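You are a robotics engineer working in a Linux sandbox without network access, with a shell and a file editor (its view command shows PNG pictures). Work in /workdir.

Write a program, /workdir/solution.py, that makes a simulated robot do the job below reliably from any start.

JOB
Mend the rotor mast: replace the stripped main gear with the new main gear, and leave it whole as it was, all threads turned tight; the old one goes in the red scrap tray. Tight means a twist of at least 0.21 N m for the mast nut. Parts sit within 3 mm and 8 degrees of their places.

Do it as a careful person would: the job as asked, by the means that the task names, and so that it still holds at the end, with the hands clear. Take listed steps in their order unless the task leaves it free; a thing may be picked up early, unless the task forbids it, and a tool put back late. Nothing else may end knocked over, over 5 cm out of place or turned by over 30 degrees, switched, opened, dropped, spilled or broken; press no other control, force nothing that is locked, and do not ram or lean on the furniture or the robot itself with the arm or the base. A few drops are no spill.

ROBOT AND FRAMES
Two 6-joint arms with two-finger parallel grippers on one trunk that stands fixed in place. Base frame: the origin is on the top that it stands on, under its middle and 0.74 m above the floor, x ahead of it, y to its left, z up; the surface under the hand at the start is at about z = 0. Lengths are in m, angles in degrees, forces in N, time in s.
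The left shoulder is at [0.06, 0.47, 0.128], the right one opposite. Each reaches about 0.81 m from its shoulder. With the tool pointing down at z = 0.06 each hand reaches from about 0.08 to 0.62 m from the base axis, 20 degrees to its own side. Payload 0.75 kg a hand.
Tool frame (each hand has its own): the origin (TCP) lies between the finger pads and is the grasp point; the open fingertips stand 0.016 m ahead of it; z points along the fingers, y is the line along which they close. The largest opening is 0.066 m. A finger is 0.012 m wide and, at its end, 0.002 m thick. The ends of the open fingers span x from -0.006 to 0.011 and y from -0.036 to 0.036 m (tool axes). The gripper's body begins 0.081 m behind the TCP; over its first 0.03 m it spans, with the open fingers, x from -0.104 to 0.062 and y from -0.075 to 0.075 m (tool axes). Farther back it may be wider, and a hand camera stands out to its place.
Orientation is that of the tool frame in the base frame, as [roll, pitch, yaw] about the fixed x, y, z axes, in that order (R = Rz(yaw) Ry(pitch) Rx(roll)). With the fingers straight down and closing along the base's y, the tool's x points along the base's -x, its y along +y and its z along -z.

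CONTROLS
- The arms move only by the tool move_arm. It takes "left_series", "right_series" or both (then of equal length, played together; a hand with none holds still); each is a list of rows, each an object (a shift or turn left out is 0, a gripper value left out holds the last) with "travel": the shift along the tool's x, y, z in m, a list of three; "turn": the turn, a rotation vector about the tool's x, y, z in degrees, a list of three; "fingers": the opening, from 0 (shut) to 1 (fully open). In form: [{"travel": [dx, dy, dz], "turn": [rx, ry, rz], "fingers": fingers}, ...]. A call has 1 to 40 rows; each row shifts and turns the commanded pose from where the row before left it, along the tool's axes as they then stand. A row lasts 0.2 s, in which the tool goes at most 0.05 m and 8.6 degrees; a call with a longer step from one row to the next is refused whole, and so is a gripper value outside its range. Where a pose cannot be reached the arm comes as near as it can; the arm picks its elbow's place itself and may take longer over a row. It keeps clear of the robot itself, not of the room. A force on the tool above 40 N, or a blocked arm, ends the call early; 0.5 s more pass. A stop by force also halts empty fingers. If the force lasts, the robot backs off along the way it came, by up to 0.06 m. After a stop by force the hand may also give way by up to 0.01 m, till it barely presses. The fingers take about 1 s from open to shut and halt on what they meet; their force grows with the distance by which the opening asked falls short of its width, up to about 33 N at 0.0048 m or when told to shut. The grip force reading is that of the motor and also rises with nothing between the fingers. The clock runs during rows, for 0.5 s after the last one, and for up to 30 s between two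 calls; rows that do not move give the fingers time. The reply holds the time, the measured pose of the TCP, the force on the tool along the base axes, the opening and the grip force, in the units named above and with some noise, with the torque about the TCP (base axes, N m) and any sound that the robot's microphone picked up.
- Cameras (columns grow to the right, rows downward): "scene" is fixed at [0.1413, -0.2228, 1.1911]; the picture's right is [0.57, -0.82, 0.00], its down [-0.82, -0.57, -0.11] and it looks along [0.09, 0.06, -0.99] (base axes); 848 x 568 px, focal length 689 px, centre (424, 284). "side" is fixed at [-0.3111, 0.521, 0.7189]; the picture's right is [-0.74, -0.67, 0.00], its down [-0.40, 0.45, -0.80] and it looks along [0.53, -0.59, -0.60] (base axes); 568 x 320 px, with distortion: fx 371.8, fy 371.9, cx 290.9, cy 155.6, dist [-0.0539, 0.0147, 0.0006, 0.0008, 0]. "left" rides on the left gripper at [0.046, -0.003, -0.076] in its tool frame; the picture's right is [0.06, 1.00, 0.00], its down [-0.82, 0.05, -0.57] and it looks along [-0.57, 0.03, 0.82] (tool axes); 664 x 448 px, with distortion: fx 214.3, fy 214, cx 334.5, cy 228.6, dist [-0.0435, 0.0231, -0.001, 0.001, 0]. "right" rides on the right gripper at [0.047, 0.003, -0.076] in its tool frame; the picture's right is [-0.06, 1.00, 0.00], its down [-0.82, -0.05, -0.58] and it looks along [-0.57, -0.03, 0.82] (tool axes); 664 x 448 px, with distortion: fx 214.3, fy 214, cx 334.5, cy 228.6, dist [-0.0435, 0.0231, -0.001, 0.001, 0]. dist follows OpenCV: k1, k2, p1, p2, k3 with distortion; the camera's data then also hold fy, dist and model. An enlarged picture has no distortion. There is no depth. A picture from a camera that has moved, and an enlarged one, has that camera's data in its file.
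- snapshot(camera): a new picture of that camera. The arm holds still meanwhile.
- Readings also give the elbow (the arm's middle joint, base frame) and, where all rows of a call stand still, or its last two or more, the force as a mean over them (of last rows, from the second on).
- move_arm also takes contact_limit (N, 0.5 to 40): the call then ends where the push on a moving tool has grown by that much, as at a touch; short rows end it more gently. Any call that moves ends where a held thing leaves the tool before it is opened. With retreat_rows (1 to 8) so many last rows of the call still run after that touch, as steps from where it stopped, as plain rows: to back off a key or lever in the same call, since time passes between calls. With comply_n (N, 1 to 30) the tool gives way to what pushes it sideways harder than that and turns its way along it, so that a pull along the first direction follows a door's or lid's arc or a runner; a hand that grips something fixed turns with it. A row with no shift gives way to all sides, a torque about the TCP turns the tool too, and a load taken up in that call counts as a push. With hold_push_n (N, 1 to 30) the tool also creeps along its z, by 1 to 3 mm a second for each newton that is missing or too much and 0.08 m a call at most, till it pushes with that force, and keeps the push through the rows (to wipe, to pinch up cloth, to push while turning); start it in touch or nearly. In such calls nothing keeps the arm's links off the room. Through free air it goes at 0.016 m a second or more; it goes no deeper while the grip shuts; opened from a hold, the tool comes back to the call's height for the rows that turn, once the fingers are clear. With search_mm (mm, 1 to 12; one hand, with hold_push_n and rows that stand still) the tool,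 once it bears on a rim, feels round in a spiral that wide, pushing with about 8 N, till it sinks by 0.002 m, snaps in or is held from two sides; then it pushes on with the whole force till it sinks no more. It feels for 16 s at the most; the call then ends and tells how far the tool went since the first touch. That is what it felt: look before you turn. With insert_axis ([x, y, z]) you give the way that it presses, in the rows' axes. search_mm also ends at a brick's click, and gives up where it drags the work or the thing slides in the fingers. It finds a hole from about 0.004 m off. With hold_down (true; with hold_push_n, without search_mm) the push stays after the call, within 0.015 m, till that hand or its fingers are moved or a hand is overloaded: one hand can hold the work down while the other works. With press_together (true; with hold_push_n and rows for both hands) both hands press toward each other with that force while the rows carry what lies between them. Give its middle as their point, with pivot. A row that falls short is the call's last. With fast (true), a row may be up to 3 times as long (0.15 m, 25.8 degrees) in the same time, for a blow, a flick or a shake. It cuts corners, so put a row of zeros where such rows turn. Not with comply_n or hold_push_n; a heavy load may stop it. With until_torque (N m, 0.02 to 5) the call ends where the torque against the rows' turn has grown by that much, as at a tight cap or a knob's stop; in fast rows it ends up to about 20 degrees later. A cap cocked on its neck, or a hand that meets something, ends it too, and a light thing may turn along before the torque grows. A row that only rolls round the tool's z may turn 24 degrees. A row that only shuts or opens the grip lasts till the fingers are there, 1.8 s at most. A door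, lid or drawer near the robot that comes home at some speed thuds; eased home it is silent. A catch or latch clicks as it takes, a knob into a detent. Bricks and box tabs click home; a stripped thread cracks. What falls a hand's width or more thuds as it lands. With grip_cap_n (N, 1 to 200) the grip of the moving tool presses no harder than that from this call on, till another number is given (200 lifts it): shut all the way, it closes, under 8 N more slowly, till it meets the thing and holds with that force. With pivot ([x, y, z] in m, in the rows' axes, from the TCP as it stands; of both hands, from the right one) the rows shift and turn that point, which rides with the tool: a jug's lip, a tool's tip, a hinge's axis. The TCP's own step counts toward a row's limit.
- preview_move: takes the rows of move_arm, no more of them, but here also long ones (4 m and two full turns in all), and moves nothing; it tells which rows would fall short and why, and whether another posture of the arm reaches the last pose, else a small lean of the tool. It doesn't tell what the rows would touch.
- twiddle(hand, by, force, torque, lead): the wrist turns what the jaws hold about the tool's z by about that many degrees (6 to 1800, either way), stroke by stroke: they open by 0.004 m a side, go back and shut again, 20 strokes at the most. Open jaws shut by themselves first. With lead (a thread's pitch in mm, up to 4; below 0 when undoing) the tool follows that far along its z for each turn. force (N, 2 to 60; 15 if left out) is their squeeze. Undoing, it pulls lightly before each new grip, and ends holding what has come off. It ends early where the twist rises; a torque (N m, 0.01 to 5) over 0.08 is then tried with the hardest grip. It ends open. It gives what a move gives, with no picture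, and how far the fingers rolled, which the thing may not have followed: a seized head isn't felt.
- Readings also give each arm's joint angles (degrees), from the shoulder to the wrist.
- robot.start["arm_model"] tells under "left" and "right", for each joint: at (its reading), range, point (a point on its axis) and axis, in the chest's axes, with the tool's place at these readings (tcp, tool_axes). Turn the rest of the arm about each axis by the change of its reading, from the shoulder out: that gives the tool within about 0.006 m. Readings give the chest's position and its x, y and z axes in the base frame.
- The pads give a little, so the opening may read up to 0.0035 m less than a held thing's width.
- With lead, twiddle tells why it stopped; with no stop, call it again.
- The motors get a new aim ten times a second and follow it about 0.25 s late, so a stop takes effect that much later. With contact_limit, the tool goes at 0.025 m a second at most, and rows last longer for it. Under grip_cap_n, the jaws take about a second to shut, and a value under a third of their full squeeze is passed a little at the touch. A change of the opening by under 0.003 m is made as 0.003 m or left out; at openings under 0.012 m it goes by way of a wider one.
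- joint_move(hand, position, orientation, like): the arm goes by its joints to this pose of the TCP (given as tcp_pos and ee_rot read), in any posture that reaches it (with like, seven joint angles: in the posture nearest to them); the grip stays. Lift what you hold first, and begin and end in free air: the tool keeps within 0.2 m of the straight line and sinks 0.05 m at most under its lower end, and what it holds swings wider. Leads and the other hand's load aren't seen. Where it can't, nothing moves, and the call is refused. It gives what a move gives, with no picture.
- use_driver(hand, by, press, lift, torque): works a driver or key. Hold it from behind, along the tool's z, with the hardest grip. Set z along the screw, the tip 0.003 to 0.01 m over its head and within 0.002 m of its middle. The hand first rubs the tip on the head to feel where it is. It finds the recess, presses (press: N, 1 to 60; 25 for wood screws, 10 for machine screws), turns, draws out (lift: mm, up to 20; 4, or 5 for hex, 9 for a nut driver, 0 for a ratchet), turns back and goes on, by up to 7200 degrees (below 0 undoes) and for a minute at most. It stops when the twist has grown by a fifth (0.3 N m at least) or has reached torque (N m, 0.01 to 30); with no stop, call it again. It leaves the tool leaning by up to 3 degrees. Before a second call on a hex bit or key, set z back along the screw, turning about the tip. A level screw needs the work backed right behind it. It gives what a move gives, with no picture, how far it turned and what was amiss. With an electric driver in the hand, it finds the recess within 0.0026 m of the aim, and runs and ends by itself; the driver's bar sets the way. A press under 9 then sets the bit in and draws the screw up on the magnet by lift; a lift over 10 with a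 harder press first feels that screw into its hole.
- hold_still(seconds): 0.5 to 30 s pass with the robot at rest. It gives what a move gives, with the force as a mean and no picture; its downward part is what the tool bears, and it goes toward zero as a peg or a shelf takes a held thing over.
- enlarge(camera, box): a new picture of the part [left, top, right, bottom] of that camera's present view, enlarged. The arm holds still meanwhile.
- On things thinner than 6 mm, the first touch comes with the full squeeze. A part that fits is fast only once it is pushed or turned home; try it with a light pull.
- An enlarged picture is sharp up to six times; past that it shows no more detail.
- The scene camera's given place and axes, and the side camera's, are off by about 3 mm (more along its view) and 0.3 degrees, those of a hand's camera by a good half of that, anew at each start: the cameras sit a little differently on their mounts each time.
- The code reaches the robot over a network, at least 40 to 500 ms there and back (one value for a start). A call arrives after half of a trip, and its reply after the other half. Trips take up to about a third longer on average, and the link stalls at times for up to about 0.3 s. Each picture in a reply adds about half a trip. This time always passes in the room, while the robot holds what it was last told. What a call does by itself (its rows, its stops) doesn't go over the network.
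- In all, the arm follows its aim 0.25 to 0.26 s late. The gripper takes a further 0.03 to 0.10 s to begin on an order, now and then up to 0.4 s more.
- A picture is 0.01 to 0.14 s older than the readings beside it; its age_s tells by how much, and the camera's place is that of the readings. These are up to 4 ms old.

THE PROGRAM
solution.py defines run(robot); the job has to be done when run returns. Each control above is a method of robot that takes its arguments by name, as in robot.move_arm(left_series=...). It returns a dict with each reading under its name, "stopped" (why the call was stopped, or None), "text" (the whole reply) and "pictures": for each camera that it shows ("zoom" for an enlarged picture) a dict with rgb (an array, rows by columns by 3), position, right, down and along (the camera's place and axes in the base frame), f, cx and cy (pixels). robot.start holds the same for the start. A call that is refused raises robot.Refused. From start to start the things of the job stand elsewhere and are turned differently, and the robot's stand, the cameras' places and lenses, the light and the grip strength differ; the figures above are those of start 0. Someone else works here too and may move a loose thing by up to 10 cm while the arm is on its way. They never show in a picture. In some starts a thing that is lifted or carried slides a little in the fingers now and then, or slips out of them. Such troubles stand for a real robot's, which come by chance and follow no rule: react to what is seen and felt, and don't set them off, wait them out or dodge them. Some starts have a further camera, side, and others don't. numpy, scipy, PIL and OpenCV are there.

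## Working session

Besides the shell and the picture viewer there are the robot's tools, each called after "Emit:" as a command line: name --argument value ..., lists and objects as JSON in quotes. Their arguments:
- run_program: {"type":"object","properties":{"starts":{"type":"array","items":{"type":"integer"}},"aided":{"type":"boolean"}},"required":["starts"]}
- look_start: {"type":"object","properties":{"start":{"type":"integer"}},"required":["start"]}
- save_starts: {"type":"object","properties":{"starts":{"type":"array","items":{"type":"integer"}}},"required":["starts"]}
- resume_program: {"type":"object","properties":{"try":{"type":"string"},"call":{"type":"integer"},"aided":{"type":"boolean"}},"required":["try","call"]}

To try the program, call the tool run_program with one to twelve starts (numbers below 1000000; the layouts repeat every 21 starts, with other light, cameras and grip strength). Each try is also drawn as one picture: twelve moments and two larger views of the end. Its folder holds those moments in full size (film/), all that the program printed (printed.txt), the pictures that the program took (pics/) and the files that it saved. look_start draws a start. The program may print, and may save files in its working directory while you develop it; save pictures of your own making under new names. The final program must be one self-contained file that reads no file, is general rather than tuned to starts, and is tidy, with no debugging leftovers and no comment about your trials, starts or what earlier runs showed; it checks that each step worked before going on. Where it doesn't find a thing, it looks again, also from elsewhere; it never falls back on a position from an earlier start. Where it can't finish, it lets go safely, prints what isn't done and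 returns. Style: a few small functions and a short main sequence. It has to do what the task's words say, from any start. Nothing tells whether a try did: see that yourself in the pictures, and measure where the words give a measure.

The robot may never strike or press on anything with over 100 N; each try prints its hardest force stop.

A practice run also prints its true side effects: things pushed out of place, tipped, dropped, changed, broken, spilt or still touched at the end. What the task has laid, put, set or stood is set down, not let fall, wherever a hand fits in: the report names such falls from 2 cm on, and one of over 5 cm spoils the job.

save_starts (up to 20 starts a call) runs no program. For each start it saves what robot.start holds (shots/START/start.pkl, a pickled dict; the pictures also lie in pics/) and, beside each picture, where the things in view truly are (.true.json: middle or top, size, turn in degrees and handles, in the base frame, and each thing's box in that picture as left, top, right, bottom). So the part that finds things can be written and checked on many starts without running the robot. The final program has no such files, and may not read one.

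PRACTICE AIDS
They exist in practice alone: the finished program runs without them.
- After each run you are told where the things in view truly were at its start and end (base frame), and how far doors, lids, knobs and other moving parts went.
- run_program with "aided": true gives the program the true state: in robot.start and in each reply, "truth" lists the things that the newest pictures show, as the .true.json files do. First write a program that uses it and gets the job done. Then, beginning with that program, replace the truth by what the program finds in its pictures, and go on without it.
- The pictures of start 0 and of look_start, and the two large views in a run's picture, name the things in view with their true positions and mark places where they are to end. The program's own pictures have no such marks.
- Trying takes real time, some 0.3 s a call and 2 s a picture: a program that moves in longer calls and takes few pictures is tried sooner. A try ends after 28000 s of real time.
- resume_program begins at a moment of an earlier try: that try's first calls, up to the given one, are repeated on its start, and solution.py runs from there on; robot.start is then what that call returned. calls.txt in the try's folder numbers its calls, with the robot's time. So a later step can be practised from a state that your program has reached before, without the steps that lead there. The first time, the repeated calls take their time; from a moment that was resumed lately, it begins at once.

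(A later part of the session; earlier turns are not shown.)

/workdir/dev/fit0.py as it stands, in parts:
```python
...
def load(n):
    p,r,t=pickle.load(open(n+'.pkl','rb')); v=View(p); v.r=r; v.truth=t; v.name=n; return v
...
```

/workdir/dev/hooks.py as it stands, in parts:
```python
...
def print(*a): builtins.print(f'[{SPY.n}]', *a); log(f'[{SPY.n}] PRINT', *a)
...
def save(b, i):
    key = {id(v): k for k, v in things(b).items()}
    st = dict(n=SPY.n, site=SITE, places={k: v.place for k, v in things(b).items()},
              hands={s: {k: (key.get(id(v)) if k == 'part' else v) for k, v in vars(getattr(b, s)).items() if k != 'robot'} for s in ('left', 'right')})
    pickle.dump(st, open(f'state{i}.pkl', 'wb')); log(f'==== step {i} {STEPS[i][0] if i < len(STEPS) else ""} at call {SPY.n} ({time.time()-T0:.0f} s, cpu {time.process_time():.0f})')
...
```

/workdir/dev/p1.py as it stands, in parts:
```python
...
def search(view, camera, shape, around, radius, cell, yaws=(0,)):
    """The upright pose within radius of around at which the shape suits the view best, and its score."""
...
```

Emit:
run_program --starts '[12,13,14,16,18,22,24,25,28,31,36,50]' --aided true

```text
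start 12: the program ran to its end; ended at 802 s after 473 calls; force stops 0; side effects: none; picture: runs/023_start12/film.png
truly, at the start (base frame, m): main gear middle [0.231, 0.144, 0.024], turned -115.0 degrees; bearing block middle [0.27, -0.08, 0.088], turned -90.0 degrees; swashplate middle [0.266, -0.08, 0.12], turned -90.0 degrees; rotor head middle [0.27, -0.08, 0.152], turned -90.0 degrees; mast nut middle [0.27, -0.08, 0.174], turned -90.0 degrees; stripped main gear middle [0.27, -0.08, 0.06], turned -90.0 degrees; red scrap tray inside top [0.285, -0.33, 0.014], turned -90.0 degrees; blue tool box lid middle [0.623, 0.355, 0.27], turned to -0.0 degrees (shut 0.0, open 100.0); scrap tray middle [0.285, -0.33, 0.023], turned -90.0 degrees; blue tool box middle [0.63, 0.352, 0.115], turned 65.0 degrees; mast stand middle [0.27, -0.08, 0.093], turned -90.0 degrees; rotor project board middle [0.325, -0.08, 0.01], turned -90.0 degrees; rotor leaflet middle [0.609, -0.366, 0.133], turned -89.0 degrees
truly, at the end (base frame, m): main gear middle [0.269, -0.081, 0.06], turned -90.0 degrees; bearing block middle [0.27, -0.08, 0.088], turned -90.0 degrees; swashplate middle [0.266, -0.08, 0.12], turned -90.0 degrees; rotor head middle [0.27, -0.08, 0.152], turned -90.0 degrees; mast nut middle [0.27, -0.08, 0.174], turned -91.0 degrees; stripped main gear middle [0.286, -0.326, 0.028], turned -92.0 degrees; red scrap tray inside top [0.285, -0.33, 0.014], turned -90.0 degrees; scrap tray middle [0.285, -0.33, 0.023], turned -90.0 degrees; blue tool box lid middle [0.623, 0.355, 0.27], turned to -0.0 degrees (shut 0.0, open 100.0); rotor leaflet middle [0.609, -0.366, 0.133], turned -89.0 degrees; blue tool box middle [0.63, 0.352, 0.115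], turned 65.0 degrees
truly, parts that move: blue tool box lid turns from 0 (shut) to 100 (open) degrees: -0 at the start, -0 to -0 on the way, -0 at the end

start 13: the program ran to its end; ended at 775 s after 481 calls; force stops 0; side effects: none; picture: runs/023_start13/film.png
truly, at the start (base frame, m): main gear middle [0.287, 0.22, 0.024], turned 71.0 degrees; swashplate middle [0.266, -0.08, 0.12], turned -90.0 degrees; rotor head middle [0.27, -0.08, 0.152], turned -90.0 degrees; mast nut middle [0.27, -0.08, 0.174], turned -90.0 degrees; stripped main gear middle [0.27, -0.08, 0.06], turned -90.0 degrees; red scrap tray inside top [0.285, -0.33, 0.014], turned -90.0 degrees; scrap tray middle [0.285, -0.33, 0.023], turned -90.0 degrees; blue tool box lid middle [0.623, 0.355, 0.27], turned to -0.0 degrees (shut 0.0, open 100.0); mast stand middle [0.27, -0.08, 0.093], turned -90.0 degrees; rotor project board middle [0.325, -0.08, 0.01], turned -90.0 degrees; rotor leaflet middle [0.58, -0.41, 0.133], turned -88.0 degrees; blue tool box middle [0.631, 0.352, 0.115], turned 65.0 degrees
truly, at the end (base frame, m): main gear middle [0.271, -0.08, 0.06], turned 90.0 degrees; bearing block middle [0.27, -0.079, 0.088], turned -90.0 degrees; swashplate middle [0.267, -0.08, 0.12], turned -90.0 degrees; rotor head middle [0.271, -0.08, 0.152], turned -90.0 degrees; mast nut middle [0.27, -0.08, 0.174], turned -104.0 degrees; stripped main gear middle [0.289, -0.326, 0.028], turned -90.0 degrees; red scrap tray inside top [0.285, -0.33, 0.014], turned -90.0 degrees; scrap tray middle [0.285, -0.33, 0.023], turned -90.0 degrees; rotor leaflet middle [0.58, -0.41, 0.133], turned -88.0 degrees; blue tool box lid middle [0.623, 0.355, 0.27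], turned to -0.0 degrees (shut 0.0, open 100.0); blue tool box middle [0.631, 0.352, 0.115], turned 65.0 degrees
truly, parts that move: blue tool box lid turns from 0 (shut) to 100 (open) degrees: -0 at the start, -0 to -0 on the way, -0 at the end

start 14: the program ran to its end; ended at 972 s after 485 calls; force stops 0; side effects: none; picture: runs/023_start14/film.png
truly, at the start (base frame, m): main gear middle [0.228, 0.168, 0.024], turned 48.0 degrees; bearing block middle [0.27, -0.08, 0.088], turned -90.0 degrees; swashplate middle [0.266, -0.08, 0.12], turned -90.0 degrees; rotor head middle [0.27, -0.08, 0.152], turned -90.0 degrees; mast nut middle [0.27, -0.08, 0.174], turned -90.0 degrees; stripped main gear middle [0.27, -0.08, 0.06], turned -90.0 degrees; red scrap tray inside top [0.285, -0.33, 0.014], turned -90.0 degrees; blue tool box lid middle [0.623, 0.355, 0.27], turned to -0.0 degrees (shut 0.0, open 100.0); scrap tray middle [0.285, -0.33, 0.023], turned -90.0 degrees; blue tool box middle [0.631, 0.352, 0.115], turned 65.0 degrees; mast stand middle [0.27, -0.08, 0.093], turned -90.0 degrees; rotor project board middle [0.325, -0.08, 0.01], turned -90.0 degrees; rotor leaflet middle [0.606, -0.386, 0.133], turned -91.0 degrees
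truly, at the end (base frame, m): main gear middle [0.27, -0.081, 0.06], turned 90.0 degrees; bearing block middle [0.271, -0.08, 0.088], turned -77.0 degrees; swashplate middle [0.266, -0.081, 0.12], turned -91.0 degrees; rotor head middle [0.27, -0.081, 0.152], turned -90.0 degrees; mast nut middle [0.27, -0.081, 0.174], turned -99.0 degrees; stripped main gear middle [0.286, -0.328, 0.028], turned -89.0 degrees; red scrap tray inside top [0.285, -0.33, 0.014], turned -90.0 degrees; scrap tray middle [0.285, -0.33, 0.023], turned -90.0 degrees; blue tool box lid middle [0.623, 0.355, 0.27], turned to -0.0 degrees (shut 0.0, open 100.0); rotor leaflet middle [0.606, -0.386, 0.133], turned -91.0 degrees; blue tool box middle [0.631, 0.352, 0.115], turned 65.0 degrees
truly, parts that move: blue tool box lid turns from 0 (shut) to 100 (open) degrees: -0 at the start, -0 to -0 on the way, -0 at the end

start 16: the program ran to its end; ended at 1134 s after 671 calls; force stops 0; side effects: none; picture: runs/023_start16/film.png
truly, at the start (base frame, m): main gear middle [0.3, 0.149, 0.024], turned -25.0 degrees; swashplate middle [0.266, -0.08, 0.12], turned -90.0 degrees; rotor head middle [0.27, -0.08, 0.152], turned -90.0 degrees; mast nut middle [0.27, -0.08, 0.174], turned -90.0 degrees; stripped main gear middle [0.27, -0.08, 0.06], turned -90.0 degrees; red scrap tray inside top [0.285, -0.33, 0.014], turned -90.0 degrees; blue tool box lid middle [0.623, 0.355, 0.27], turned to -0.0 degrees (shut 0.0, open 100.0); mast stand middle [0.27, -0.08, 0.093], turned -90.0 degrees; scrap tray middle [0.285, -0.33, 0.023], turned -90.0 degrees; blue tool box middle [0.63, 0.352, 0.115], turned 65.0 degrees; rotor project board middle [0.325, -0.08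, 0.01], turned -90.0 degrees; rotor leaflet middle [0.588, -0.402, 0.133], turned -87.0 degrees
truly, at the end (base frame, m): main gear middle [0.27, -0.081, 0.06], turned -90.0 degrees; bearing block middle [0.27, -0.081, 0.088], turned -90.0 degrees; swashplate middle [0.266, -0.081, 0.12], turned -90.0 degrees; rotor head middle [0.269, -0.081, 0.152], turned -90.0 degrees; mast nut middle [0.27, -0.08, 0.174], turned -99.0 degrees; stripped main gear middle [0.284, -0.324, 0.028], turned -91.0 degrees; red scrap tray inside top [0.285, -0.33, 0.014], turned -90.0 degrees; scrap tray middle [0.285, -0.33, 0.023], turned -90.0 degrees; blue tool box lid middle [0.623, 0.355, 0.27], turned to -0.0 degrees (shut 0.0, open 100.0); rotor leaflet middle [0.588, -0.402, 0.133], turned -87.0 degrees; blue tool box middle [0.63, 0.352, 0.115], turned 65.0 degrees; mast stand middle [0.27, -0.08, 0.093], turned -90.0 degrees
truly, parts that move: blue tool box lid turns from 0 (shut) to 100 (open) degrees: -0 at the start, -0 to -0 on the way, -0 at the end
[294] the new gear does not go down the mast
[385] the new gear does not go down the mast

start 18: the program ran to its end; ended at 865 s after 526 calls; force stops 0; side effects: none; picture: runs/023_start18/film.png
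truly, at the start (base frame, m): main gear middle [0.211, 0.145, 0.024], turned -74.0 degrees; bearing block middle [0.27, -0.08, 0.088], turned -90.0 degrees; swashplate middle [0.266, -0.08, 0.12], turned -90.0 degrees; rotor head middle [0.27, -0.08, 0.152], turned -90.0 degrees; mast nut middle [0.27, -0.08, 0.174], turned -90.0 degrees; stripped main gear middle [0.27, -0.08, 0.06], turned -90.0 degrees; red scrap tray inside top [0.285, -0.33, 0.014], turned -90.0 degrees; scrap tray middle [0.285, -0.33, 0.023], turned -90.0 degrees; mast stand middle [0.27, -0.08, 0.093], turned -90.0 degrees; rotor project board middle [0.325, -0.08, 0.01], turned -90.0 degrees; blue tool box lid middle [0.623, 0.355, 0.27], turned to -0.0 degrees (shut 0.0, open 100.0); blue tool box middle [0.631, 0.352, 0.115], turned 65.0 degrees; rotor leaflet middle [0.602, -0.405, 0.133], turned -86.0 degrees
truly, at the end (base frame, m): main gear middle [0.27, -0.081, 0.06], turned -90.0 degrees; bearing block middle [0.27, -0.08, 0.088], turned -90.0 degrees; swashplate middle [0.267, -0.08, 0.12], turned -90.0 degrees; rotor head middle [0.27, -0.081, 0.152], turned -90.0 degrees; mast nut middle [0.27, -0.081, 0.174], turned -108.0 degrees; stripped main gear middle [0.288, -0.326, 0.028], turned -91.0 degrees; red scrap tray inside top [0.285, -0.33, 0.014], turned -90.0 degrees; scrap tray middle [0.285, -0.33, 0.023], turned -90.0 degrees; blue tool box lid middle [0.623, 0.355, 0.27], turned to -0.0 degrees (shut 0.0, open 100.0); rotor leaflet middle [0.602, -0.405, 0.133], turned -86.0 degrees; blue tool box middle [0.631, 0.352, 0.115], turned 65.0 degrees; mast stand middle [0.27, -0.081, 0.093], turned -90.0 degrees
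truly, parts that move: blue tool box lid turns from 0 (shut) to 100 (open) degrees: -0 at the start, -0 to -0 on the way, -0 at the end
[325] the swashplate is not where it was
[349] the swashplate is not between the fingers

start 22: the program ran to its end; ended at 852 s after 476 calls; force stops 0; side effects: none; picture: runs/023_start22/film.png
truly, at the start (base frame, m): main gear middle [0.284, 0.22, 0.024], turned 128.0 degrees; swashplate middle [0.266, -0.08, 0.12], turned -90.0 degrees; rotor head middle [0.27, -0.08, 0.152], turned -90.0 degrees; mast nut middle [0.27, -0.08, 0.174], turned -90.0 degrees; stripped main gear middle [0.27, -0.08, 0.06], turned -90.0 degrees; red scrap tray inside top [0.285, -0.33, 0.014], turned -90.0 degrees; mast stand middle [0.27, -0.08, 0.093], turned -90.0 degrees; rotor project board middle [0.325, -0.08, 0.01], turned -90.0 degrees; scrap tray middle [0.285, -0.33, 0.023], turned -90.0 degrees; rotor leaflet middle [0.568, -0.425, 0.133], turned -90.0 degrees; blue tool box lid middle [0.623, 0.355, 0.27], turned to -0.0 degrees (shut 0.0, open 100.0)
truly, at the end (base frame, m): main gear middle [0.27, -0.081, 0.06], turned 90.0 degrees; bearing block middle [0.27, -0.081, 0.088], turned -90.0 degrees; swashplate middle [0.266, -0.08, 0.12], turned -90.0 degrees; rotor head middle [0.27, -0.08, 0.152], turned -90.0 degrees; mast nut middle [0.27, -0.08, 0.174], turned -138.0 degrees; stripped main gear middle [0.287, -0.327, 0.028], turned -91.0 degrees; red scrap tray inside top [0.285, -0.33, 0.014], turned -90.0 degrees; scrap tray middle [0.285, -0.33, 0.023], turned -90.0 degrees; rotor leaflet middle [0.568, -0.425, 0.133], turned -90.0 degrees; blue tool box lid middle [0.623, 0.355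, 0.27], turned to -0.0 degrees (shut 0.0, open 100.0); blue tool box middle [0.63, 0.352, 0.115], turned 65.0 degrees; mast stand middle [0.27, -0.08, 0.093], turned -90.0 degrees
truly, parts that move: blue tool box lid turns from 0 (shut) to 100 (open) degrees: -0 at the start, -0 to -0 on the way, -0 at the end

start 24: the program ran to its end; ended at 875 s after 502 calls; force stops 0; side effects: none; picture: runs/023_start24/film.png
truly, at the start (base frame, m): main gear middle [0.331, 0.207, 0.024], turned -52.0 degrees; bearing block middle [0.27, -0.08, 0.088], turned -90.0 degrees; swashplate middle [0.266, -0.08, 0.12], turned -90.0 degrees; rotor head middle [0.27, -0.08, 0.152], turned -90.0 degrees; mast nut middle [0.27, -0.08, 0.174], turned -90.0 degrees; stripped main gear middle [0.27, -0.08, 0.06], turned -90.0 degrees; red scrap tray inside top [0.285, -0.33, 0.014], turned -90.0 degrees; mast stand middle [0.27, -0.08, 0.093], turned -90.0 degrees; scrap tray middle [0.285, -0.33, 0.023], turned -90.0 degrees; rotor project board middle [0.325, -0.08, 0.01], turned -90.0 degrees; blue tool box lid middle [0.623, 0.355, 0.27], turned to -0.0 degrees (shut 0.0, open 100.0); blue tool box middle [0.63, 0.352, 0.115], turned 65.0 degrees; rotor leaflet middle [0.584, -0.395, 0.133], turned -88.0 degrees
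truly, at the end (base frame, m): main gear middle [0.27, -0.081, 0.06], turned -90.0 degrees; bearing block middle [0.27, -0.08, 0.088], turned -80.0 degrees; swashplate middle [0.266, -0.081, 0.12], turned -91.0 degrees; rotor head middle [0.27, -0.081, 0.152], turned -90.0 degrees; mast nut middle [0.27, -0.08, 0.174], turned -91.0 degrees; stripped main gear middle [0.288, -0.326, 0.028], turned -91.0 degrees; red scrap tray inside top [0.285, -0.33, 0.014], turned -90.0 degrees; scrap tray middle [0.285, -0.33, 0.023], turned -90.0 degrees; rotor leaflet middle [0.584, -0.395, 0.133], turned -88.0 degrees; blue tool box lid middle [0.623, 0.355, 0.27], turned to -0.0 degrees (shut 0.0, open 100.0); blue tool box middle [0.63, 0.352, 0.115], turned 65.0 degrees; mast stand middle [0.27, -0.08, 0.093], turned -90.0 degrees
truly, parts that move: blue tool box lid turns from 0 (shut) to 100 (open) degrees: -0 at the start, -0 to -0 on the way, -0 at the end
[163] the bearing block is not between the fingers

start 25: the program ran to its end; ended at 788 s after 486 calls; force stops 0; side effects: none; picture: runs/023_start25/film.png
truly, at the start (base frame, m): main gear middle [0.248, 0.151, 0.024], turned -162.0 degrees; bearing block middle [0.27, -0.08, 0.088], turned -90.0 degrees; swashplate middle [0.266, -0.08, 0.12], turned -90.0 degrees; rotor head middle [0.27, -0.08, 0.152], turned -90.0 degrees; mast nut middle [0.27, -0.08, 0.174], turned -90.0 degrees; stripped main gear middle [0.27, -0.08, 0.06], turned -90.0 degrees; red scrap tray inside top [0.285, -0.33, 0.014], turned -90.0 degrees; blue tool box lid middle [0.623, 0.355, 0.27], turned to -0.0 degrees (shut 0.0, open 100.0); scrap tray middle [0.285, -0.33, 0.023], turned -90.0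 degrees; mast stand middle [0.27, -0.08, 0.093], turned -90.0 degrees; blue tool box middle [0.63, 0.352, 0.115], turned 65.0 degrees; rotor project board middle [0.325, -0.08, 0.01], turned -90.0 degrees; rotor leaflet middle [0.579, -0.397, 0.133], turned -87.0 degrees
truly, at the end (base frame, m): main gear middle [0.271, -0.081, 0.06], turned -90.0 degrees; bearing block middle [0.27, -0.08, 0.088], turned -91.0 degrees; swashplate middle [0.266, -0.081, 0.12], turned -91.0 degrees; rotor head middle [0.27, -0.081, 0.152], turned -91.0 degrees; mast nut middle [0.27, -0.08, 0.174], turned -88.0 degrees; stripped main gear middle [0.288, -0.323, 0.028], turned -90.0 degrees; red scrap tray inside top [0.285, -0.33, 0.014], turned -90.0 degrees; scrap tray middle [0.285, -0.33, 0.023], turned -90.0 degrees; blue tool box lid middle [0.623, 0.355, 0.27], turned to -0.0 degrees (shut 0.0, open 100.0); rotor leaflet middle [0.579, -0.397, 0.133], turned -87.0 degrees; blue tool box middle [0.63, 0.352, 0.115], turned 65.0 degrees
truly, parts that move: blue tool box lid turns from 0 (shut) to 100 (open) degrees: -0 at the start, -0 to -0 on the way, -0 at the end

start 28: the program ran to its end; ended at 784 s after 476 calls; force stops 0; side effects: none; picture: runs/023_start28/film.png
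truly, at the start (base frame, m): main gear middle [0.188, 0.172, 0.023], turned 89.0 degrees; bearing block middle [0.27, -0.08, 0.088], turned -90.0 degrees; swashplate middle [0.266, -0.08, 0.12], turned -90.0 degrees; rotor head middle [0.27, -0.08, 0.152], turned -90.0 degrees; mast nut middle [0.27, -0.08, 0.174], turned -90.0 degrees; stripped main gear middle [0.27, -0.08, 0.06], turned -90.0 degrees; red scrap tray inside top [0.285, -0.33, 0.014], turned -90.0 degrees; blue tool box lid middle [0.623, 0.355, 0.27], turned to -0.0 degrees (shut 0.0, open 100.0); mast stand middle [0.27, -0.08, 0.093], turned -90.0 degrees; scrap tray middle [0.285, -0.33, 0.023], turned -90.0 degrees; blue tool box middle [0.631, 0.352, 0.115], turned 65.0 degrees; rotor project board middle [0.325, -0.08, 0.01], turned -90.0 degrees; rotor leaflet middle [0.597, -0.406, 0.133], turned -92.0 degrees
truly, at the end (base frame, m): main gear middle [0.269, -0.08, 0.06], turned 90.0 degrees; bearing block middle [0.27, -0.079, 0.088], turned -88.0 degrees; swashplate middle [0.265, -0.079, 0.12], turned -89.0 degrees; rotor head middle [0.364, -0.072, 0.025], turned -102.0 degrees; mast nut middle [0.404, -0.279, 0.017], turned 58.0 degrees; stripped main gear middle [0.288, -0.327, 0.028], turned -91.0 degrees; red scrap tray inside top [0.285, -0.33, 0.014], turned -90.0 degrees; mast stand middle [0.27, -0.08, 0.093], turned -90.0 degrees; rotor project board middle [0.325, -0.08, 0.01], turned -90.0 degrees; scrap tray middle [0.285, -0.33, 0.023], turned -90.0 degrees; blue tool box lid middle [0.623, 0.355, 0.27], turned to -0.0 degrees (shut 0.0, open 100.0); blue tool box middle [0.631, 0.352, 0.115], turned 65.0 degrees; wing project board middle [0.137, -0.1, -0.116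], turned -90.0 degrees; rotor leaflet middle [0.597, -0.406, 0.133], turned -92.0 degrees
truly, parts that move: blue tool box lid turns from 0 (shut) to 100 (open) degrees: -0 at the start, -0 to -0 on the way, -0 at the end
[356] the rotor head is not where it was
[381] the right arm does not get to its goal
[402] the right arm does not get to its goal
[424] the right arm does not get to its goal
[446] the right arm does not get to its goal
[468] the right arm does not get to its goal
[476] NOT DONE refit the head

start 31: the program ran to its end; ended at 848 s after 482 calls; force stops 0; side effects: none; picture: runs/023_start31/film.png
truly, at the start (base frame, m): main gear middle [0.337, 0.191, 0.024], turned 11.0 degrees; swashplate middle [0.266, -0.08, 0.12], turned -90.0 degrees; rotor head middle [0.27, -0.08, 0.152], turned -90.0 degrees; mast nut middle [0.27, -0.08, 0.174], turned -90.0 degrees; stripped main gear middle [0.27, -0.08, 0.06], turned -90.0 degrees; red scrap tray inside top [0.285, -0.33, 0.014], turned -90.0 degrees; blue tool box lid middle [0.623, 0.355, 0.27], turned to -0.0 degrees (shut 0.0, open 100.0); scrap tray middle [0.285, -0.33, 0.023], turned -90.0 degrees; mast stand middle [0.27, -0.08, 0.093], turned -90.0 degrees; blue tool box middle [0.631, 0.352, 0.115], turned 65.0 degrees; rotor project board middle [0.325, -0.08, 0.01], turned -90.0 degrees; rotor leaflet middle [0.614, -0.393, 0.133], turned -89.0 degrees
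truly, at the end (base frame, m): main gear middle [0.27, -0.081, 0.06], turned 91.0 degrees; bearing block middle [0.27, -0.08, 0.088], turned -88.0 degrees; swashplate middle [0.266, -0.08, 0.12], turned -90.0 degrees; rotor head middle [0.27, -0.081, 0.152], turned -90.0 degrees; mast nut middle [0.27, -0.081, 0.174], turned -141.0 degrees; stripped main gear middle [0.288, -0.326, 0.028], turned -90.0 degrees; red scrap tray inside top [0.285, -0.33, 0.014], turned -90.0 degrees; scrap tray middle [0.285, -0.33, 0.023], turned -90.0 degrees; blue tool box lid middle [0.623, 0.355, 0.27], turned to -0.0 degrees (shut 0.0, open 100.0); rotor leaflet middle [0.614, -0.393, 0.133], turned -89.0 degrees; blue tool box middle [0.631, 0.352, 0.115], turned 65.0 degrees; mast stand middle [0.27, -0.081, 0.093], turned -90.0 degrees
truly, parts that move: blue tool box lid turns from 0 (shut) to 100 (open) degrees: -0 at the start, -0 to -0 on the way, -0 at the end
[287] the bearing block is not where it was

start 36: the program ran to its end; ended at 782 s after 477 calls; force stops 0; side effects: none; picture: runs/023_start36/film.png
truly, at the start (base frame, m): main gear middle [0.321, 0.178, 0.024], turned 168.0 degrees; bearing block middle [0.27, -0.03, 0.088], turned -90.0 degrees; swashplate middle [0.266, -0.03, 0.12], turned -90.0 degrees; rotor head middle [0.27, -0.03, 0.152], turned -90.0 degrees; mast nut middle [0.27, -0.03, 0.174], turned -90.0 degrees; stripped main gear middle [0.27, -0.03, 0.06], turned -90.0 degrees; red scrap tray inside top [0.285, -0.28, 0.014], turned -90.0 degrees; mast stand middle [0.27, -0.03, 0.093], turned -90.0 degrees; scrap tray middle [0.285, -0.28, 0.023], turned -90.0 degrees; rotor project board middle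 [0.325, -0.03, 0.01], turned -90.0 degrees; rotor leaflet middle [0.567, -0.391, 0.133], turned -90.0 degrees
truly, at the end (base frame, m): main gear middle [0.27, -0.031, 0.06], turned 90.0 degrees; bearing block middle [0.27, -0.03, 0.088], turned -90.0 degrees; swashplate middle [0.266, -0.03, 0.12], turned -91.0 degrees; rotor head middle [0.269, -0.031, 0.152], turned -91.0 degrees; mast nut middle [0.27, -0.031, 0.174], turned -87.0 degrees; stripped main gear middle [0.287, -0.278, 0.028], turned -90.0 degrees; red scrap tray inside top [0.285, -0.28, 0.014], turned -90.0 degrees; scrap tray middle [0.285, -0.28, 0.023], turned -90.0 degrees; rotor leaflet middle [0.567, -0.391, 0.133], turned -90.0 degrees; blue tool box lid middle [0.623, 0.405, 0.27], turned to -0.0 degrees (shut 0.0, open 100.0); blue tool box middle [0.631, 0.402, 0.115], turned 65.0 degrees
truly, parts that move: blue tool box lid turns from 0 (shut) to 100 (open) degrees: -0 at the start, -0 to -0 on the way, -0 at the end

start 50: the program ran to its end; ended at 901 s after 516 calls; force stops 0; side effects: none; picture: runs/023_start50/film.png
truly, at the start (base frame, m): main gear middle [0.295, 0.183, 0.024], turned -123.0 degrees; bearing block middle [0.27, -0.08, 0.088], turned -90.0 degrees; swashplate middle [0.266, -0.08, 0.12], turned -90.0 degrees; rotor head middle [0.27, -0.08, 0.152], turned -90.0 degrees; mast nut middle [0.27, -0.08, 0.174], turned -90.0 degrees; stripped main gear middle [0.27, -0.08, 0.06], turned -90.0 degrees; red scrap tray inside top [0.285, -0.33, 0.014], turned -90.0 degrees; blue tool box lid middle [0.623, 0.355, 0.27], turned to -0.0 degrees (shut 0.0, open 100.0); scrap tray middle [0.285, -0.33, 0.023], turned -90.0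 degrees; blue tool box middle [0.63, 0.352, 0.115], turned 65.0 degrees; rotor leaflet middle [0.593, -0.403, 0.133], turned -96.0 degrees; mast stand middle [0.27, -0.08, 0.093], turned -90.0 degrees; rotor project board middle [0.325, -0.08, 0.01], turned -90.0 degrees
truly, at the end (base frame, m): main gear middle [0.271, -0.081, 0.06], turned -90.0 degrees; bearing block middle [0.271, -0.08, 0.088], turned -91.0 degrees; swashplate middle [0.267, -0.081, 0.12], turned -90.0 degrees; rotor head middle [0.271, -0.081, 0.152], turned -90.0 degrees; mast nut middle [0.27, -0.08, 0.174], turned -88.0 degrees; stripped main gear middle [0.288, -0.327, 0.028], turned -91.0 degrees; red scrap tray inside top [0.285, -0.33, 0.014], turned -90.0 degrees; scrap tray middle [0.285, -0.33, 0.023], turned -90.0 degrees; blue tool box lid middle [0.623, 0.355, 0.27], turned to -0.0 degrees (shut 0.0, open 100.0); rotor leaflet middle [0.593, -0.403, 0.133], turned -96.0 degrees; blue tool box middle [0.63, 0.352, 0.115], turned 65.0 degrees
truly, parts that move: blue tool box lid turns from 0 (shut) to 100 (open) degrees: -0 at the start, -0 to -0 on the way, -0 at the end
[250] the new gear is not where it was
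```

```bash
cd /workdir/runs; awk '/==== step 10/,0' 023_start28/log.txt | head -44 | cut -c1-200; echo; awk '/==== step 7/,/==== step 8/' 023_start16/log.txt | grep -v "   move" | cut -c1-200 | head -60
```

```text
==== step 10 refit the head at call 346 (1052 s, cpu 65)
[347]   move x1 to [130. -70. 225.] err [-0.8 -0.3  1.2] [ 0.2 -0.   0.1]
[348]   move x1 to [130. -70. 140.] err [-0.1  0.1  1.6] [ 0.1  0.1 -0.1]
[349] look True s0.66 shift [ 0.4  0.1 -0.2] [ 0.1 -0.1 -0. ] at [130. -70. 141.]
[349] spot rotor head True r0.12 c0.66 s0.74 t1.00 [130.1 -70.    9.5] y0.3 l0.9 |est-true [-0.7  0.1 -1. ] ty0.0 tt0
[353]   move x1 to [130. -67. 225.] err [-0.1 -0.   0.1] [ 0.1  0.1 -0. ]
[354] MOVED rotor head [0.401, -0.15, 0.025] (call 353) -> [0.364, -0.072, 0.025] yaw -90.0->-102.0 tilt 0
[354]   move x1 to [130. -67.  59.] err [0.1 1.4 0.7] [ 0.3 -0.2  0. ]
[355] look True s0.93 shift [ 0.1 -0.2  0.2] [-0.   0.  -0.1] at [130. -66.  60.]
[356] spot rotor head False r0.01 c0.00 s0.06 t-1.00 [130.1 -70.    9.5] y0.3 l0.9 |est-true [ 36.3 -77.9  -1. ] ty-12.0 tt0
[356] PRINT the rotor head is not where it was
[365]   move x1 to [130. -70. 225.] err [ 0.8 -1.5 -1.9] [-0.3  0.3 -0.2]
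[366]   move x1 to [130. -70. 140.] err [0.2 2.9 1.4] [ 0.1 -0.1  0.2]
[367] look True s0.67 shift [-0.1  0.  -0.1] [ 0.1 -0.1  0. ] at [130. -67. 141.]
[367] spot rotor head False r0.12 c0.14 s0.33 t-1.00 [130.1 -70.    9.5] y0.3 l0.9 |est-true [ 36.3 -77.9  -1. ] ty-12.0 tt0
[370]   move x1 to [  12. -370.  280.] err [-0.6 -1.3 -0.7] [0.6 0.2 0.3]
[371] spot rotor head True r0.45 c0.50 s0.81 t0.87 [91.4  7.2 11.8] y-13.8 l6.2 |est-true [-1.2 -0.2  1.2] ty-12.0 tt0
[372]   move x1 to [ 91.   7. 225.] err [-0.   0.4 -1.4] [-0.2 -0.2  0.1]
[373] look True s0.78 shift [-0.6 -0.2  0.4] [-0.1 -0.  -0. ] at [ 91.   7. 224.]
[373] spot rotor head True r0.12 c0.69 s0.84 t1.00 [93.9  7.1 11.7] y-12.1 l1.3 |est-true [-0.2 -0.6  1.2] ty-12.0 tt0
[375]   move x1 to [ 94.  11. 225.] err [ 0.7  0.2 -2.7] [-0.4  0.1  0. ]
[376]   move x1 to [94. 11. 62.] err [ 1.2 -0.5  1.5] [-0.  -0.2 -0.1]
[377] look True s0.79 shift [ 0.5  0.  -0. ] [-0. -0. -0.] at [95. 10. 63.]
[378] spot rotor head True r0.01 c0.66 s0.73 t0.99 [93.9  7.6 10. ] y-12.1 l0.7 |est-true [-0.1 -0.2 -0.5] ty-12.0 tt0
[379]   move x1 to [94. 11. 42.] err [1.1 0.2 1.4] [ 0.  -0.2 -0.1]
[381] PRINT the right arm does not get to its goal
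[392]   move x2 to [ 94.   8. 225.] err [ 1.2  0.6 -5.1] [-0.4  0.2 -0.2]
[393] look True s0.78 shift [ 0.7 -0.2 -0.5] [0.1 0.3 0.1] at [ 96.   8. 219.]
[393] spot rotor head True r0.12 c0.59 s0.82 t1.00 [94.1  7.2 10.5] y-12.1 l0.8 |est-true [ 0.1 -0.6  0. ] ty-12.0 tt0
[396]   move x1 to [ 94.  10. 225.] err [ 0.1  1.  -2.5] [-0.3  0.2  0.1]
[397]   move x1 to [94. 10. 61.] err [ 1.  -1.8  1.7] [ 0.  -0.  -0.1]
[398] look True s0.71 shift [-0.3  0.2  0.3] [-0.1 -0.  -0. ] at [95.  9. 62.]
[399] spot rotor head True r0.01 c0.68 s0.72 t0.96 [93.9  7.4  9.6] y-12.2 l0.6 |est-true [-0.  -0.4 -0.9] ty-12.0 tt0
[400]   move x1 to [94. 11. 42.] err [ 0.5 -0.3  0.9] [-0.  -0.2  0. ]
[402] PRINT the right arm does not get to its goal
[414]   move x3 to [ 94.   7. 225.] err [-0.1 -0.6 -4.5] [-0.6  0.3  0. ]
[415] look True s0.77 shift [ 0.6 -0.5 -0.1] [0.1 0.1 0.1] at [ 94.   6. 220.]
[415] spot rotor head True r0.12 c0.60 s0.82 t1.00 [94.2  7.1 10.4] y-12.1 l0.6 |est-true [ 0.2 -0.7 -0.1] ty-12.0 tt0
[418]   move x1 to [ 94.  10. 225.] err [-1.  -0.1  1.5] [-0.1 -0.1 -0.2]
[419]   move x1 to [94. 10. 60.] err [-2.   0.7 -0.3] [ 0.1  0.1 -0.2]
[420] look True s0.72 shift [-0.4  0.   0.4] [-0.2 -0.  -0. ] at [92. 11. 61.]
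[421] spot rotor head True r0.01 c0.71 s0.75 t1.00 [94.   7.3  9.7] y-12.1 l0.5 |est-true [ 0.  -0.6 -0.8] ty-12.0 tt0
[422]   move x1 to [94. 10. 42.] err [0.6 0.  1.2] [ 0.   0.1 -0.2]
[424] PRINT the right arm does not get to its goal

==== step 7 fit the new gear at call 212 (710 s, cpu 42)
[215] look True s0.54 shift [11.2 -8.4 -0.8] [ 3.6 -1.4 -3.2] at [ 61. 291. 218.]
[218] look True s0.68 shift [-5.1 -1.1  3.1] [-0.4 -0.4 -0.3] at [ -4. 120. 224.]
[221] look True s0.63 shift [-0.9 -0.8  0.6] [-0.4  0.2  0.3] at [ 30. 228. 139.]
[221] spot new gear True r0.12 c0.57 s0.64 t1.00 [ 32.4 223.1  12. ] y64.7 l2.5 |est-true [ 2.9 -5.6  2. ] ty65.0 tt0
[225] look True s0.62 shift [-1.2 -0.3  0.8] [-0.1  0.1 -0.1] at [ 35. 223.  74.]
[226] spot new gear True r0.01 c0.33 s0.67 t1.00 [ 32.2 221.7  12.4] y65.8 l1.6 |est-true [ 2.6 -7.4  2.4] ty65.0 tt0
[232] look True s0.48 shift [-0.9 -0.3  0.3] [ 0.   0.  -0.4] at [ 69. 196.  91.]
[233] hold True new gear s0.70 w0.0308 d [-1.   0.1  0.5] [-0.1 -0.   1.5] part [ 69.6 197.8  59.3] y-1.9 l0.0 |est-true [ 2.6 -8.2  2.3] ty-1.0 tt2
[235] lower x1 1.3 part [ 71.  199.4  11.3] y-0.2 l0.6 F[-1.7, 2.4, 18.9]
[243] look True s0.42 shift [ 3.4  2.  -0.1] [ 0.4 -0.4 -0. ] at [  4.   2. 223.]
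[245] look True s0.50 shift [ 0.2  0.3 -0.5] [ 0.2 -0.2 -0. ] at [ -0.   0. 141.]
[250] look True s0.74 shift [-0.3 -0.6  1. ] [-0.4  0.   0.4] at [ 68. 198. 140.]
[250] spot new gear True r0.12 c0.48 s0.58 t1.00 [ 68.5 203.   12.8] y0.5 l1.9 |est-true [ 0.9 -4.7  2.8] ty0.0 tt0
[254] look True s0.56 shift [0.2 0.1 0.1] [ 0.  -0.1 -0. ] at [ 69. 206.  73.]
[255] spot new gear True r0.01 c0.53 s0.59 t1.00 [ 70.3 198.   11.8] y-1.3 l2.5 |est-true [  2.9 -10.1   1.8] ty0.0 tt0
[265] look True s0.57 shift [ 0.8  0.7 -0.9] [0.2 0.  0.1] at [ -1.   4. 229.]
[266] hold True new gear s0.68 w0.0308 d [ 0.   0.1 -0.3] [-0.6 -1.3 -1.1] part [  0.4   2.  198.5] y1.3 l0.9 |est-true [ 4.2 -2.8  0.5] ty2.0 tt2
[271] lower x3 82.5 part [  3.7  -3.5 128.5] y0.0 l1.3 F[4.4, -8.3, 4.7]
[275] look True s0.53 shift [-0.3 -0.1  0.5] [-0.1 -0.  -0. ] at [ -2.   1. 231.]
[276] hold True new gear s0.68 w0.0308 d [-0.  0.  0.] [-0.  -0.  -0.1] part [ -1.6  -0.6 200.5] y0.2 l0.1 |est-true [ 3.4 -2.6  1.5] ty1.0 tt2
[280] lower x3 81.4 part [  3.4  -2.9 127.4] y0.1 l1.5 F[5.5, -9.7, 4.4]
[284] look True s0.50 shift [-0.3 -0.   0.4] [-0. -0. -0.] at [ -2.   2. 232.]
[285] hold True new gear s0.69 w0.0308 d [-0. -0.  0.] [-0.  -0.  -0.1] part [ -1.4   0.2 201.1] y0.2 l0.1 |est-true [ 2.6 -2.8  1.1] ty1.0 tt2
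[292] lower x5 36.7 part [ 3.2 -3.8 82.8] y-0.0 l1.3 F[3.1, -7.7, 3.7]
[294] PRINT the new gear does not go down the mast
[298] look True s0.67 shift [ 2.6  0.3 -3.1] [-0.  -0.1  0.5] at [101. 151.  88.]
[299] hold True new gear s0.68 w0.0308 d [ 0.2 -0.  -0.1] [ 0.1  0.7 -0.2] part [101.4 149.4  57.5] y0.4 l0.7 |est-true [ 6.5 -7.8 -1.5] ty1.0 tt2
[301] lower x1 -0.2 part [100.7 148.3   9.8] y-0.1 l0.5 F[-1.5, 4.4, 9.1]
[311] look True s0.66 shift [-0.4  0.2 -0.1] [-0.1 -0.1 -0.3] at [ 48. 300. 218.]
[314] look True s0.67 shift [-0.3  0.7  0.6] [ 0.1 -0.1 -0.1] at [  3. 121. 220.]
[318] look True s0.81 shift [-0.3 -0.3 -1.5] [-0.1 -0.   0.2] at [101. 148. 134.]
[318] spot new gear True r0.12 c0.51 s0.69 t1.00 [ 96.8 152.5   9.2] y0.7 l1.3 |est-true [ 2.  -4.3 -0.9] ty0.0 tt0
[321] look True s0.77 shift [-0.7 -1.   0.4] [-0.1  0.1 -0. ] at [ 99. 150.  72.]
[322] spot new gear True r0.01 c0.34 s0.64 t1.00 [ 97.1 150.4   8.7] y1.5 l1.4 |est-true [ 2.4 -6.6 -1.3] ty0.0 tt0
[334] look True s0.98 shift [-0.5 -0.3  0.4] [-0.   0.  -0.1] at [ 70. 196.  92.]
[335] hold True new gear s0.71 w0.0313 d [0.3 0.1 0.9] [0.  0.1 1.4] part [ 68.8 199.3  59.9] y-1.4 l0.3 |est-true [ 3.9 -7.7 -0.1] ty-1.0 tt1
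[337] lower x1 -0.7 part [ 70.7 199.7   9.3] y-0.2 l0.6 F[0.3, 1.8, 9.3]
[345] look True s0.63 shift [ 1.6  1.2 -0.3] [ 0.2 -0.2  0.1] at [  1.   3. 224.]
[347] look True s0.63 shift [-1.8  0.5  0.2] [ 0.2 -0.2 -0.3] at [ -2.   1. 141.]
[352] look True s0.72 shift [ 0.7 -0.6 -0.3] [-0.4 -0.1  0.3] at [ 71. 200. 139.]
[352] spot new gear True r0.12 c0.52 s0.66 t1.00 [ 68.  202.5  10.4] y0.2 l0.8 |est-true [ 2.  -5.3  0.4] ty0.0 tt0
[356] look True s0.72 shift [0.9 0.6 0.2] [ 0.1 -0.3 -0. ] at [ 66. 206.  71.]
[357] spot new gear True r0.01 c0.52 s0.60 t1.00 [ 70.  199.3   9. ] y-1.6 l2.0 |est-true [ 4.4 -8.7 -1. ] ty0.0 tt0
[366] look True s0.67 shift [1.4 0.8 0. ] [ 0.1 -0.1  0.1] at [ -1.   3. 231.]
[367] hold True new gear s0.67 w0.0308 d [ 0.7  0.2 -0.3] [-0.7 -1.1 -0.7] part [  0.1   1.3 199.8] y1.3 l1.1 |est-true [ 5.9 -2.5 -1.3] ty1.0 tt2
[369] lower x1 128.0 part [  0.3   0.  174.1] y-0.1 l0.8 F[3.5, -8.8, 4.2]
[372] look True s0.62 shift [0.1 0.1 0. ] [ 0. -0.  0.] at [ -1.   2. 231.]
[373] hold True new gear s0.67 w0.0308 d [ 0.1 -0.   0. ] [-0.   0.3 -0.1] part [ -0.3   0.6 200.2] y0.2 l0.3 |est-true [ 5.8 -2.5 -0.8] ty0.0 tt1
[378] lower x1 128.1 part [  0.6  -0.7 174.1] y0.0 l1.0 F[0.3, -2.6, 8.2]
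[381] look True s0.52 shift [ 0.2  0.  -0.2] [0. 0. 0.] at [  0.   3. 234.]
[382] hold True new gear s0.67 w0.0308 d [-0.1 -0.  -0. ] [-0.  -0.2 -0.1] part [  0.9   1.2 202.6] y0.3 l0.3 |est-true [ 5.9 -2.7 -0.4] ty0.0 tt1
[384] lower x1 128.0 part [  0.6  -1.5 174. ] y0.1 l0.9 F[1.8, -3.4, 9.7]
[385] PRINT the new gear does not go down the mast
[389] look True s0.71 shift [-3.7  2.7 -5.3] [ 1.3 -0.1 -1.3] at [ 96. 152.  86.]
[390] hold True new gear s0.68 w0.0308 d [-0. -0.  0.] [ 0.1 -0.1  0. ] part [ 96.4 151.7  55. ] y-1.6 l1.0 |est-true [ 2.4 -2.5 -6. ] ty0.0 tt1
[392] lower x1 -5.6 part [ 99.8 149.3   4.4] y-0.2 l0.3 F[0.1, 0.4, 3.3]
[403] look True s0.69 shift [ 0.1 -2.6  2.9] [-0.8 -0.4  0.5] at [ 51. 296. 221.]
[406] look True s0.74 shift [-2.2  0.1  1. ] [-0.2 -0.1  0.2] at [ -1. 119. 221.]
[410] look True s0.85 shift [ 0.5 -0.7 -0.2] [-0.3 -0.1  0.3] at [101. 150. 134.]
```

View /workdir/runs/023_start28/film.png

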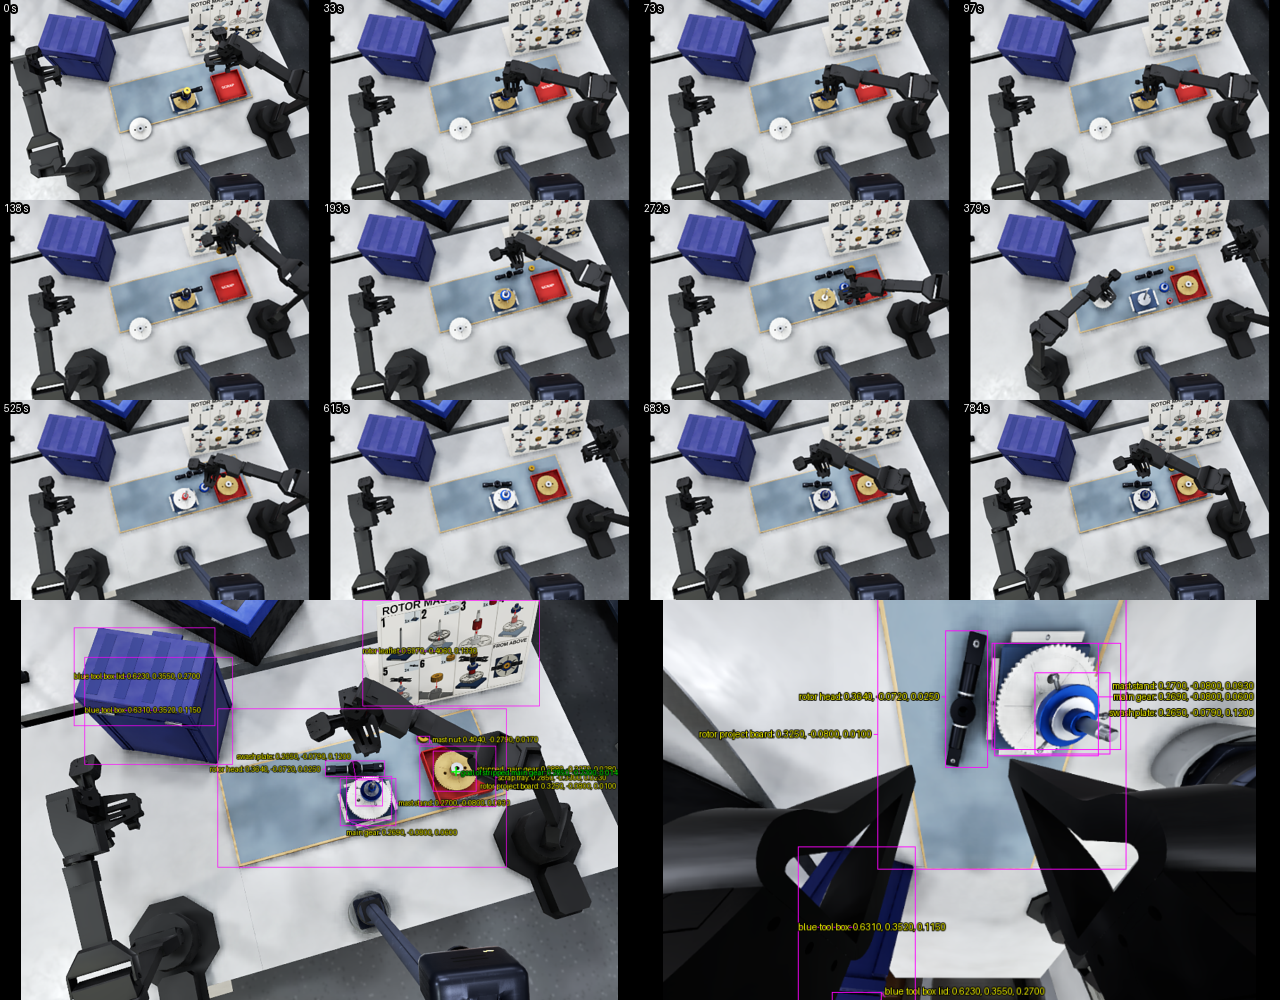

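```bash
cd /workdir/runs; grep -H MOVED 02[23]_*/log.txt | sed 's/\/log.txt//' | python -c "
import sys,re,numpy as np
for l in sys.stdin:
    m=re.search(r'(\S+):\[(\d+)\] MOVED (.*?) \[(.*?)\].*-> \[(.*?)\] (.*)',l)
    a=np.array(eval(m[4]));b=np.array(eval(m[5]))
    if abs(a[2]-b[2])<.012 and np.linalg.norm((a-b)[:2])>.02: print(m[1],m[2],m[3],((a-[.27,-.08,0])*1000).round(),((b-[.27,-.08,0])*1000).round(),round(np.linalg.norm(a-b)*1000),m[6])
"; grep calibrate 023_start16/log.txt; python - <<'E'
import pickle,glob,numpy as np
np.set_printoptions(precision=1,suppress=True,linewidth=200)
for f in sorted(glob.glob('02[23]_*/state9.pkl')):
    st=pickle.load(open(f,'rb')); print(f[:11].ljust(12),*[np.r_[np.degrees(st['hands'][s]['faults'][:6]),st['hands'][s]['faults'][6:]*1000] for s in('left','right')])
E
cd 023_start16; python - <<'E'
from PIL import Image
import glob
fs=[glob.glob(f'f{n:04d}_*.jpg')[0] for n in (215,218,221,243)]
ims=[Image.open(f) for f in fs]; w,h=ims[0].size
W=Image.new('RGB',(2*w,2*h))
for k,i in enumerate(ims): W.paste(i,(w*(k%2),h*(k//2)))
W.save('/workdir/dev/b.png')
E
```

```text
022_start17 252 main gear [ 68. 201.  24.] [113. 240.  24.] 60 yaw -91.0->-94.0 tilt 0
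022_start6 243 main gear [ 70. 201.  24.] [ 36. 158.  24.] 55 yaw 90.0->89.0 tilt 0
023_start18 323 swashplate [  39. -121.   28.] [  78. -104.   28.] 43 yaw -180.0->-179.0 tilt 0
023_start28 354 rotor head [131. -70.  25.] [94.  8. 25.] 86 yaw -90.0->-102.0 tilt 0
023_start31 285 bearing block [ -39. -126.   24.] [ -19. -149.   24.] 30 yaw 179.0->-178.0 tilt 0
023_start50 248 main gear [ 70. 200.  24.] [ 14. 228.  24.] 63 yaw -89.0->-89.0 tilt 0
[4] calibrate s0.74 [-1.3  0.2  0.7] [ 0.  0. -0.] eye [ 46.   -2.5 -73.9]
[8] calibrate s0.72 [ 1.  -2.7  0.8] [-0.  0.  0.] eye [ 45.8   0.2 -75.2]
022_start0/  [-1.  -0.3 -0.4  3.5  0.1  1.8 -1.6 -1.8 -1.4] [ 1.4  0.4 -0.4 -4.3 -0.4 -5.6 -2.5 -1.1  1.5]
022_start10  [ 0.7  0.1 -0.3 -1.3  3.3  3.4  7.8  1.4  1.1] [  1.    0.9  -0.6  -3.2  -1.5   1.7 -10.7   2.5   1.8]
022_start11  [-0.2  0.1 -0.2 -0.   2.9  2.6  2.8  2.2  0.5] [  0.1  -0.5   0.    1.6  -3.   -1.8 -10.3   0.3  -0.2]
022_start15  [-0.5  0.2 -0.3  2.2  1.6  1.2  4.4  0.3  0.9] [ 0.7 -0.1 -0.2 -1.7 -0.8 -3.2 -3.2 -0.3 -0.4]
022_start17  [-0.8 -0.3 -0.   2.7  0.4 -2.1  0.3  4.   0.3] [-0.1  0.7 -0.4  0.5  1.5  0.1  2.2 -0.3  1.6]
022_start19  [ 0.8 -0.  -0.2 -2.2  1.8 -1.3  9.4 -1.7 -0.5] [ 0.9  0.  -0.2 -2.3  1.3 -2.   7.   2.   1. ]
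022_start2/  [ 0.9  0.8 -0.3 -3.5  0.8  2.5 -4.9 10.5  1.7] [-0.2  0.2 -0.3  0.6 -0.   3.3 -7.6 11.7  1.3]
022_start3/  [ -0.   -0.    0.    0.3  -2.   -5.6 -10.1   3.2   2.1] [-0.  -0.5  0.3  0.3 -1.1  1.2 -4.4  2.2  0.2]
022_start5/  [ 0.  -0.4  0.4 -0.4  1.1  1.9 -6.3  3.4 -3. ] [ -0.5   0.2  -0.6   2.4  -1.   -1.2 -13.7   1.5   0.1]
022_start6/  [ -0.7  -0.4  -0.1   2.1  -1.4  -2.5 -10.1  -6.2  -0.8] [ 0.6 -0.1 -0.2 -0.5 -1.8  1.4 -9.2 -7.7 -0.3]
022_start8/  [ -0.1  -1.1   0.6   1.1  -4.   -2.1 -15.2  -7.3  -1.3] [ 0.2 -0.2  0.7 -0.2 -0.6 -2.6 -2.4 -7.3  1.6]
022_start9/  [-0.4 -0.1  0.2  1.2 -1.2  0.2 -4.7  5.5  1.3] [ 0.1  0.3 -0.1 -0.5 -1.6  2.3 -7.6  3.6  1.9]
023_start12  [-0.2 -0.9  0.3  1.6  1.6  3.2  7.  -0.6 -4.3] [-0.5 -0.2  0.2  1.2 -1.1  0.2 -4.9 -0.2  0.5]
023_start13  [ 0.6 -0.4  0.6 -0.3 -0.  -3.2  3.5  8.   1.7] [-1.1 -0.3 -0.2  2.6 -0.7 -4.  -6.1  5.5  0.1]
023_start14  [ 0.8  0.3  0.  -3.1 -0.4 -0.2  2.8  4.3  1.2] [-0.4 -0.1  0.1  1.3  0.5  2.9  7.5  3.6  2.6]
023_start16  [ 1.4  0.7 -0.8 -4.5 -0.2 -1.9 -4.5 -5.5 -0.2] [ 1.7  0.6 -0.  -5.1 -1.9  3.6 -7.3 -0.4  2.5]
023_start18  [  1.3   0.4  -0.5  -4.7  -1.5  -1.4 -11.4  -5.9  -0.6] [ 1.3 -0.1 -0.1 -3.7  1.  -1.4  1.5  1.2 -0.1]
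023_start22  [ -0.2  -1.3  -0.3   2.7   0.9   2.7   4.1   4.2 -11.4] [ 0.8  0.8 -0.9 -2.7  0.2 -2.1 -5.6  3.6  0.4]
023_start24  [ 0.1 -0.2  0.3  0.4 -2.2 -5.8 -8.8 -4.9  0.6] [-0.1 -0.5  0.4  0.5 -1.2  1.2 -4.6 -4.7  0.9]
023_start25  [  0.5  -0.2   0.2  -2.   -1.5   0.9 -10.   -1.9   0.4] [ 0.3  0.4 -0.5 -0.3  0.8 -3.5 -2.9 -0.5  1. ]
023_start28  [-0.2 -0.1 -0.2  1.3  0.3 -0.   0.6  2.3  0.5] [ 0.2  0.2 -0.2 -1.6  1.7  3.   2.2  2.5  0.8]
023_start31  [ 0.2  0.2 -0.9 -1.5  3.2  2.5  8.6 -7.3 -4.9] [ 1.3  0.8 -0.3 -3.3 -1.6  1.5 -1.8 -9.2  2.9]
023_start36  [-0.  -0.9  0.2  2.2  1.4  1.5 11.2  4.  -4.9] [ 0.4 -0.1 -0.2 -1.8 -1.  -3.5 -3.4  2.2 -0. ]
023_start50  [-0.2 -0.9  0.3  0.8 -3.8 -2.1 -5.   3.4 -0.3] [ 0.2 -0.3  0.6 -0.4 -0.7 -2.6  8.1  3.1  0.9]
```

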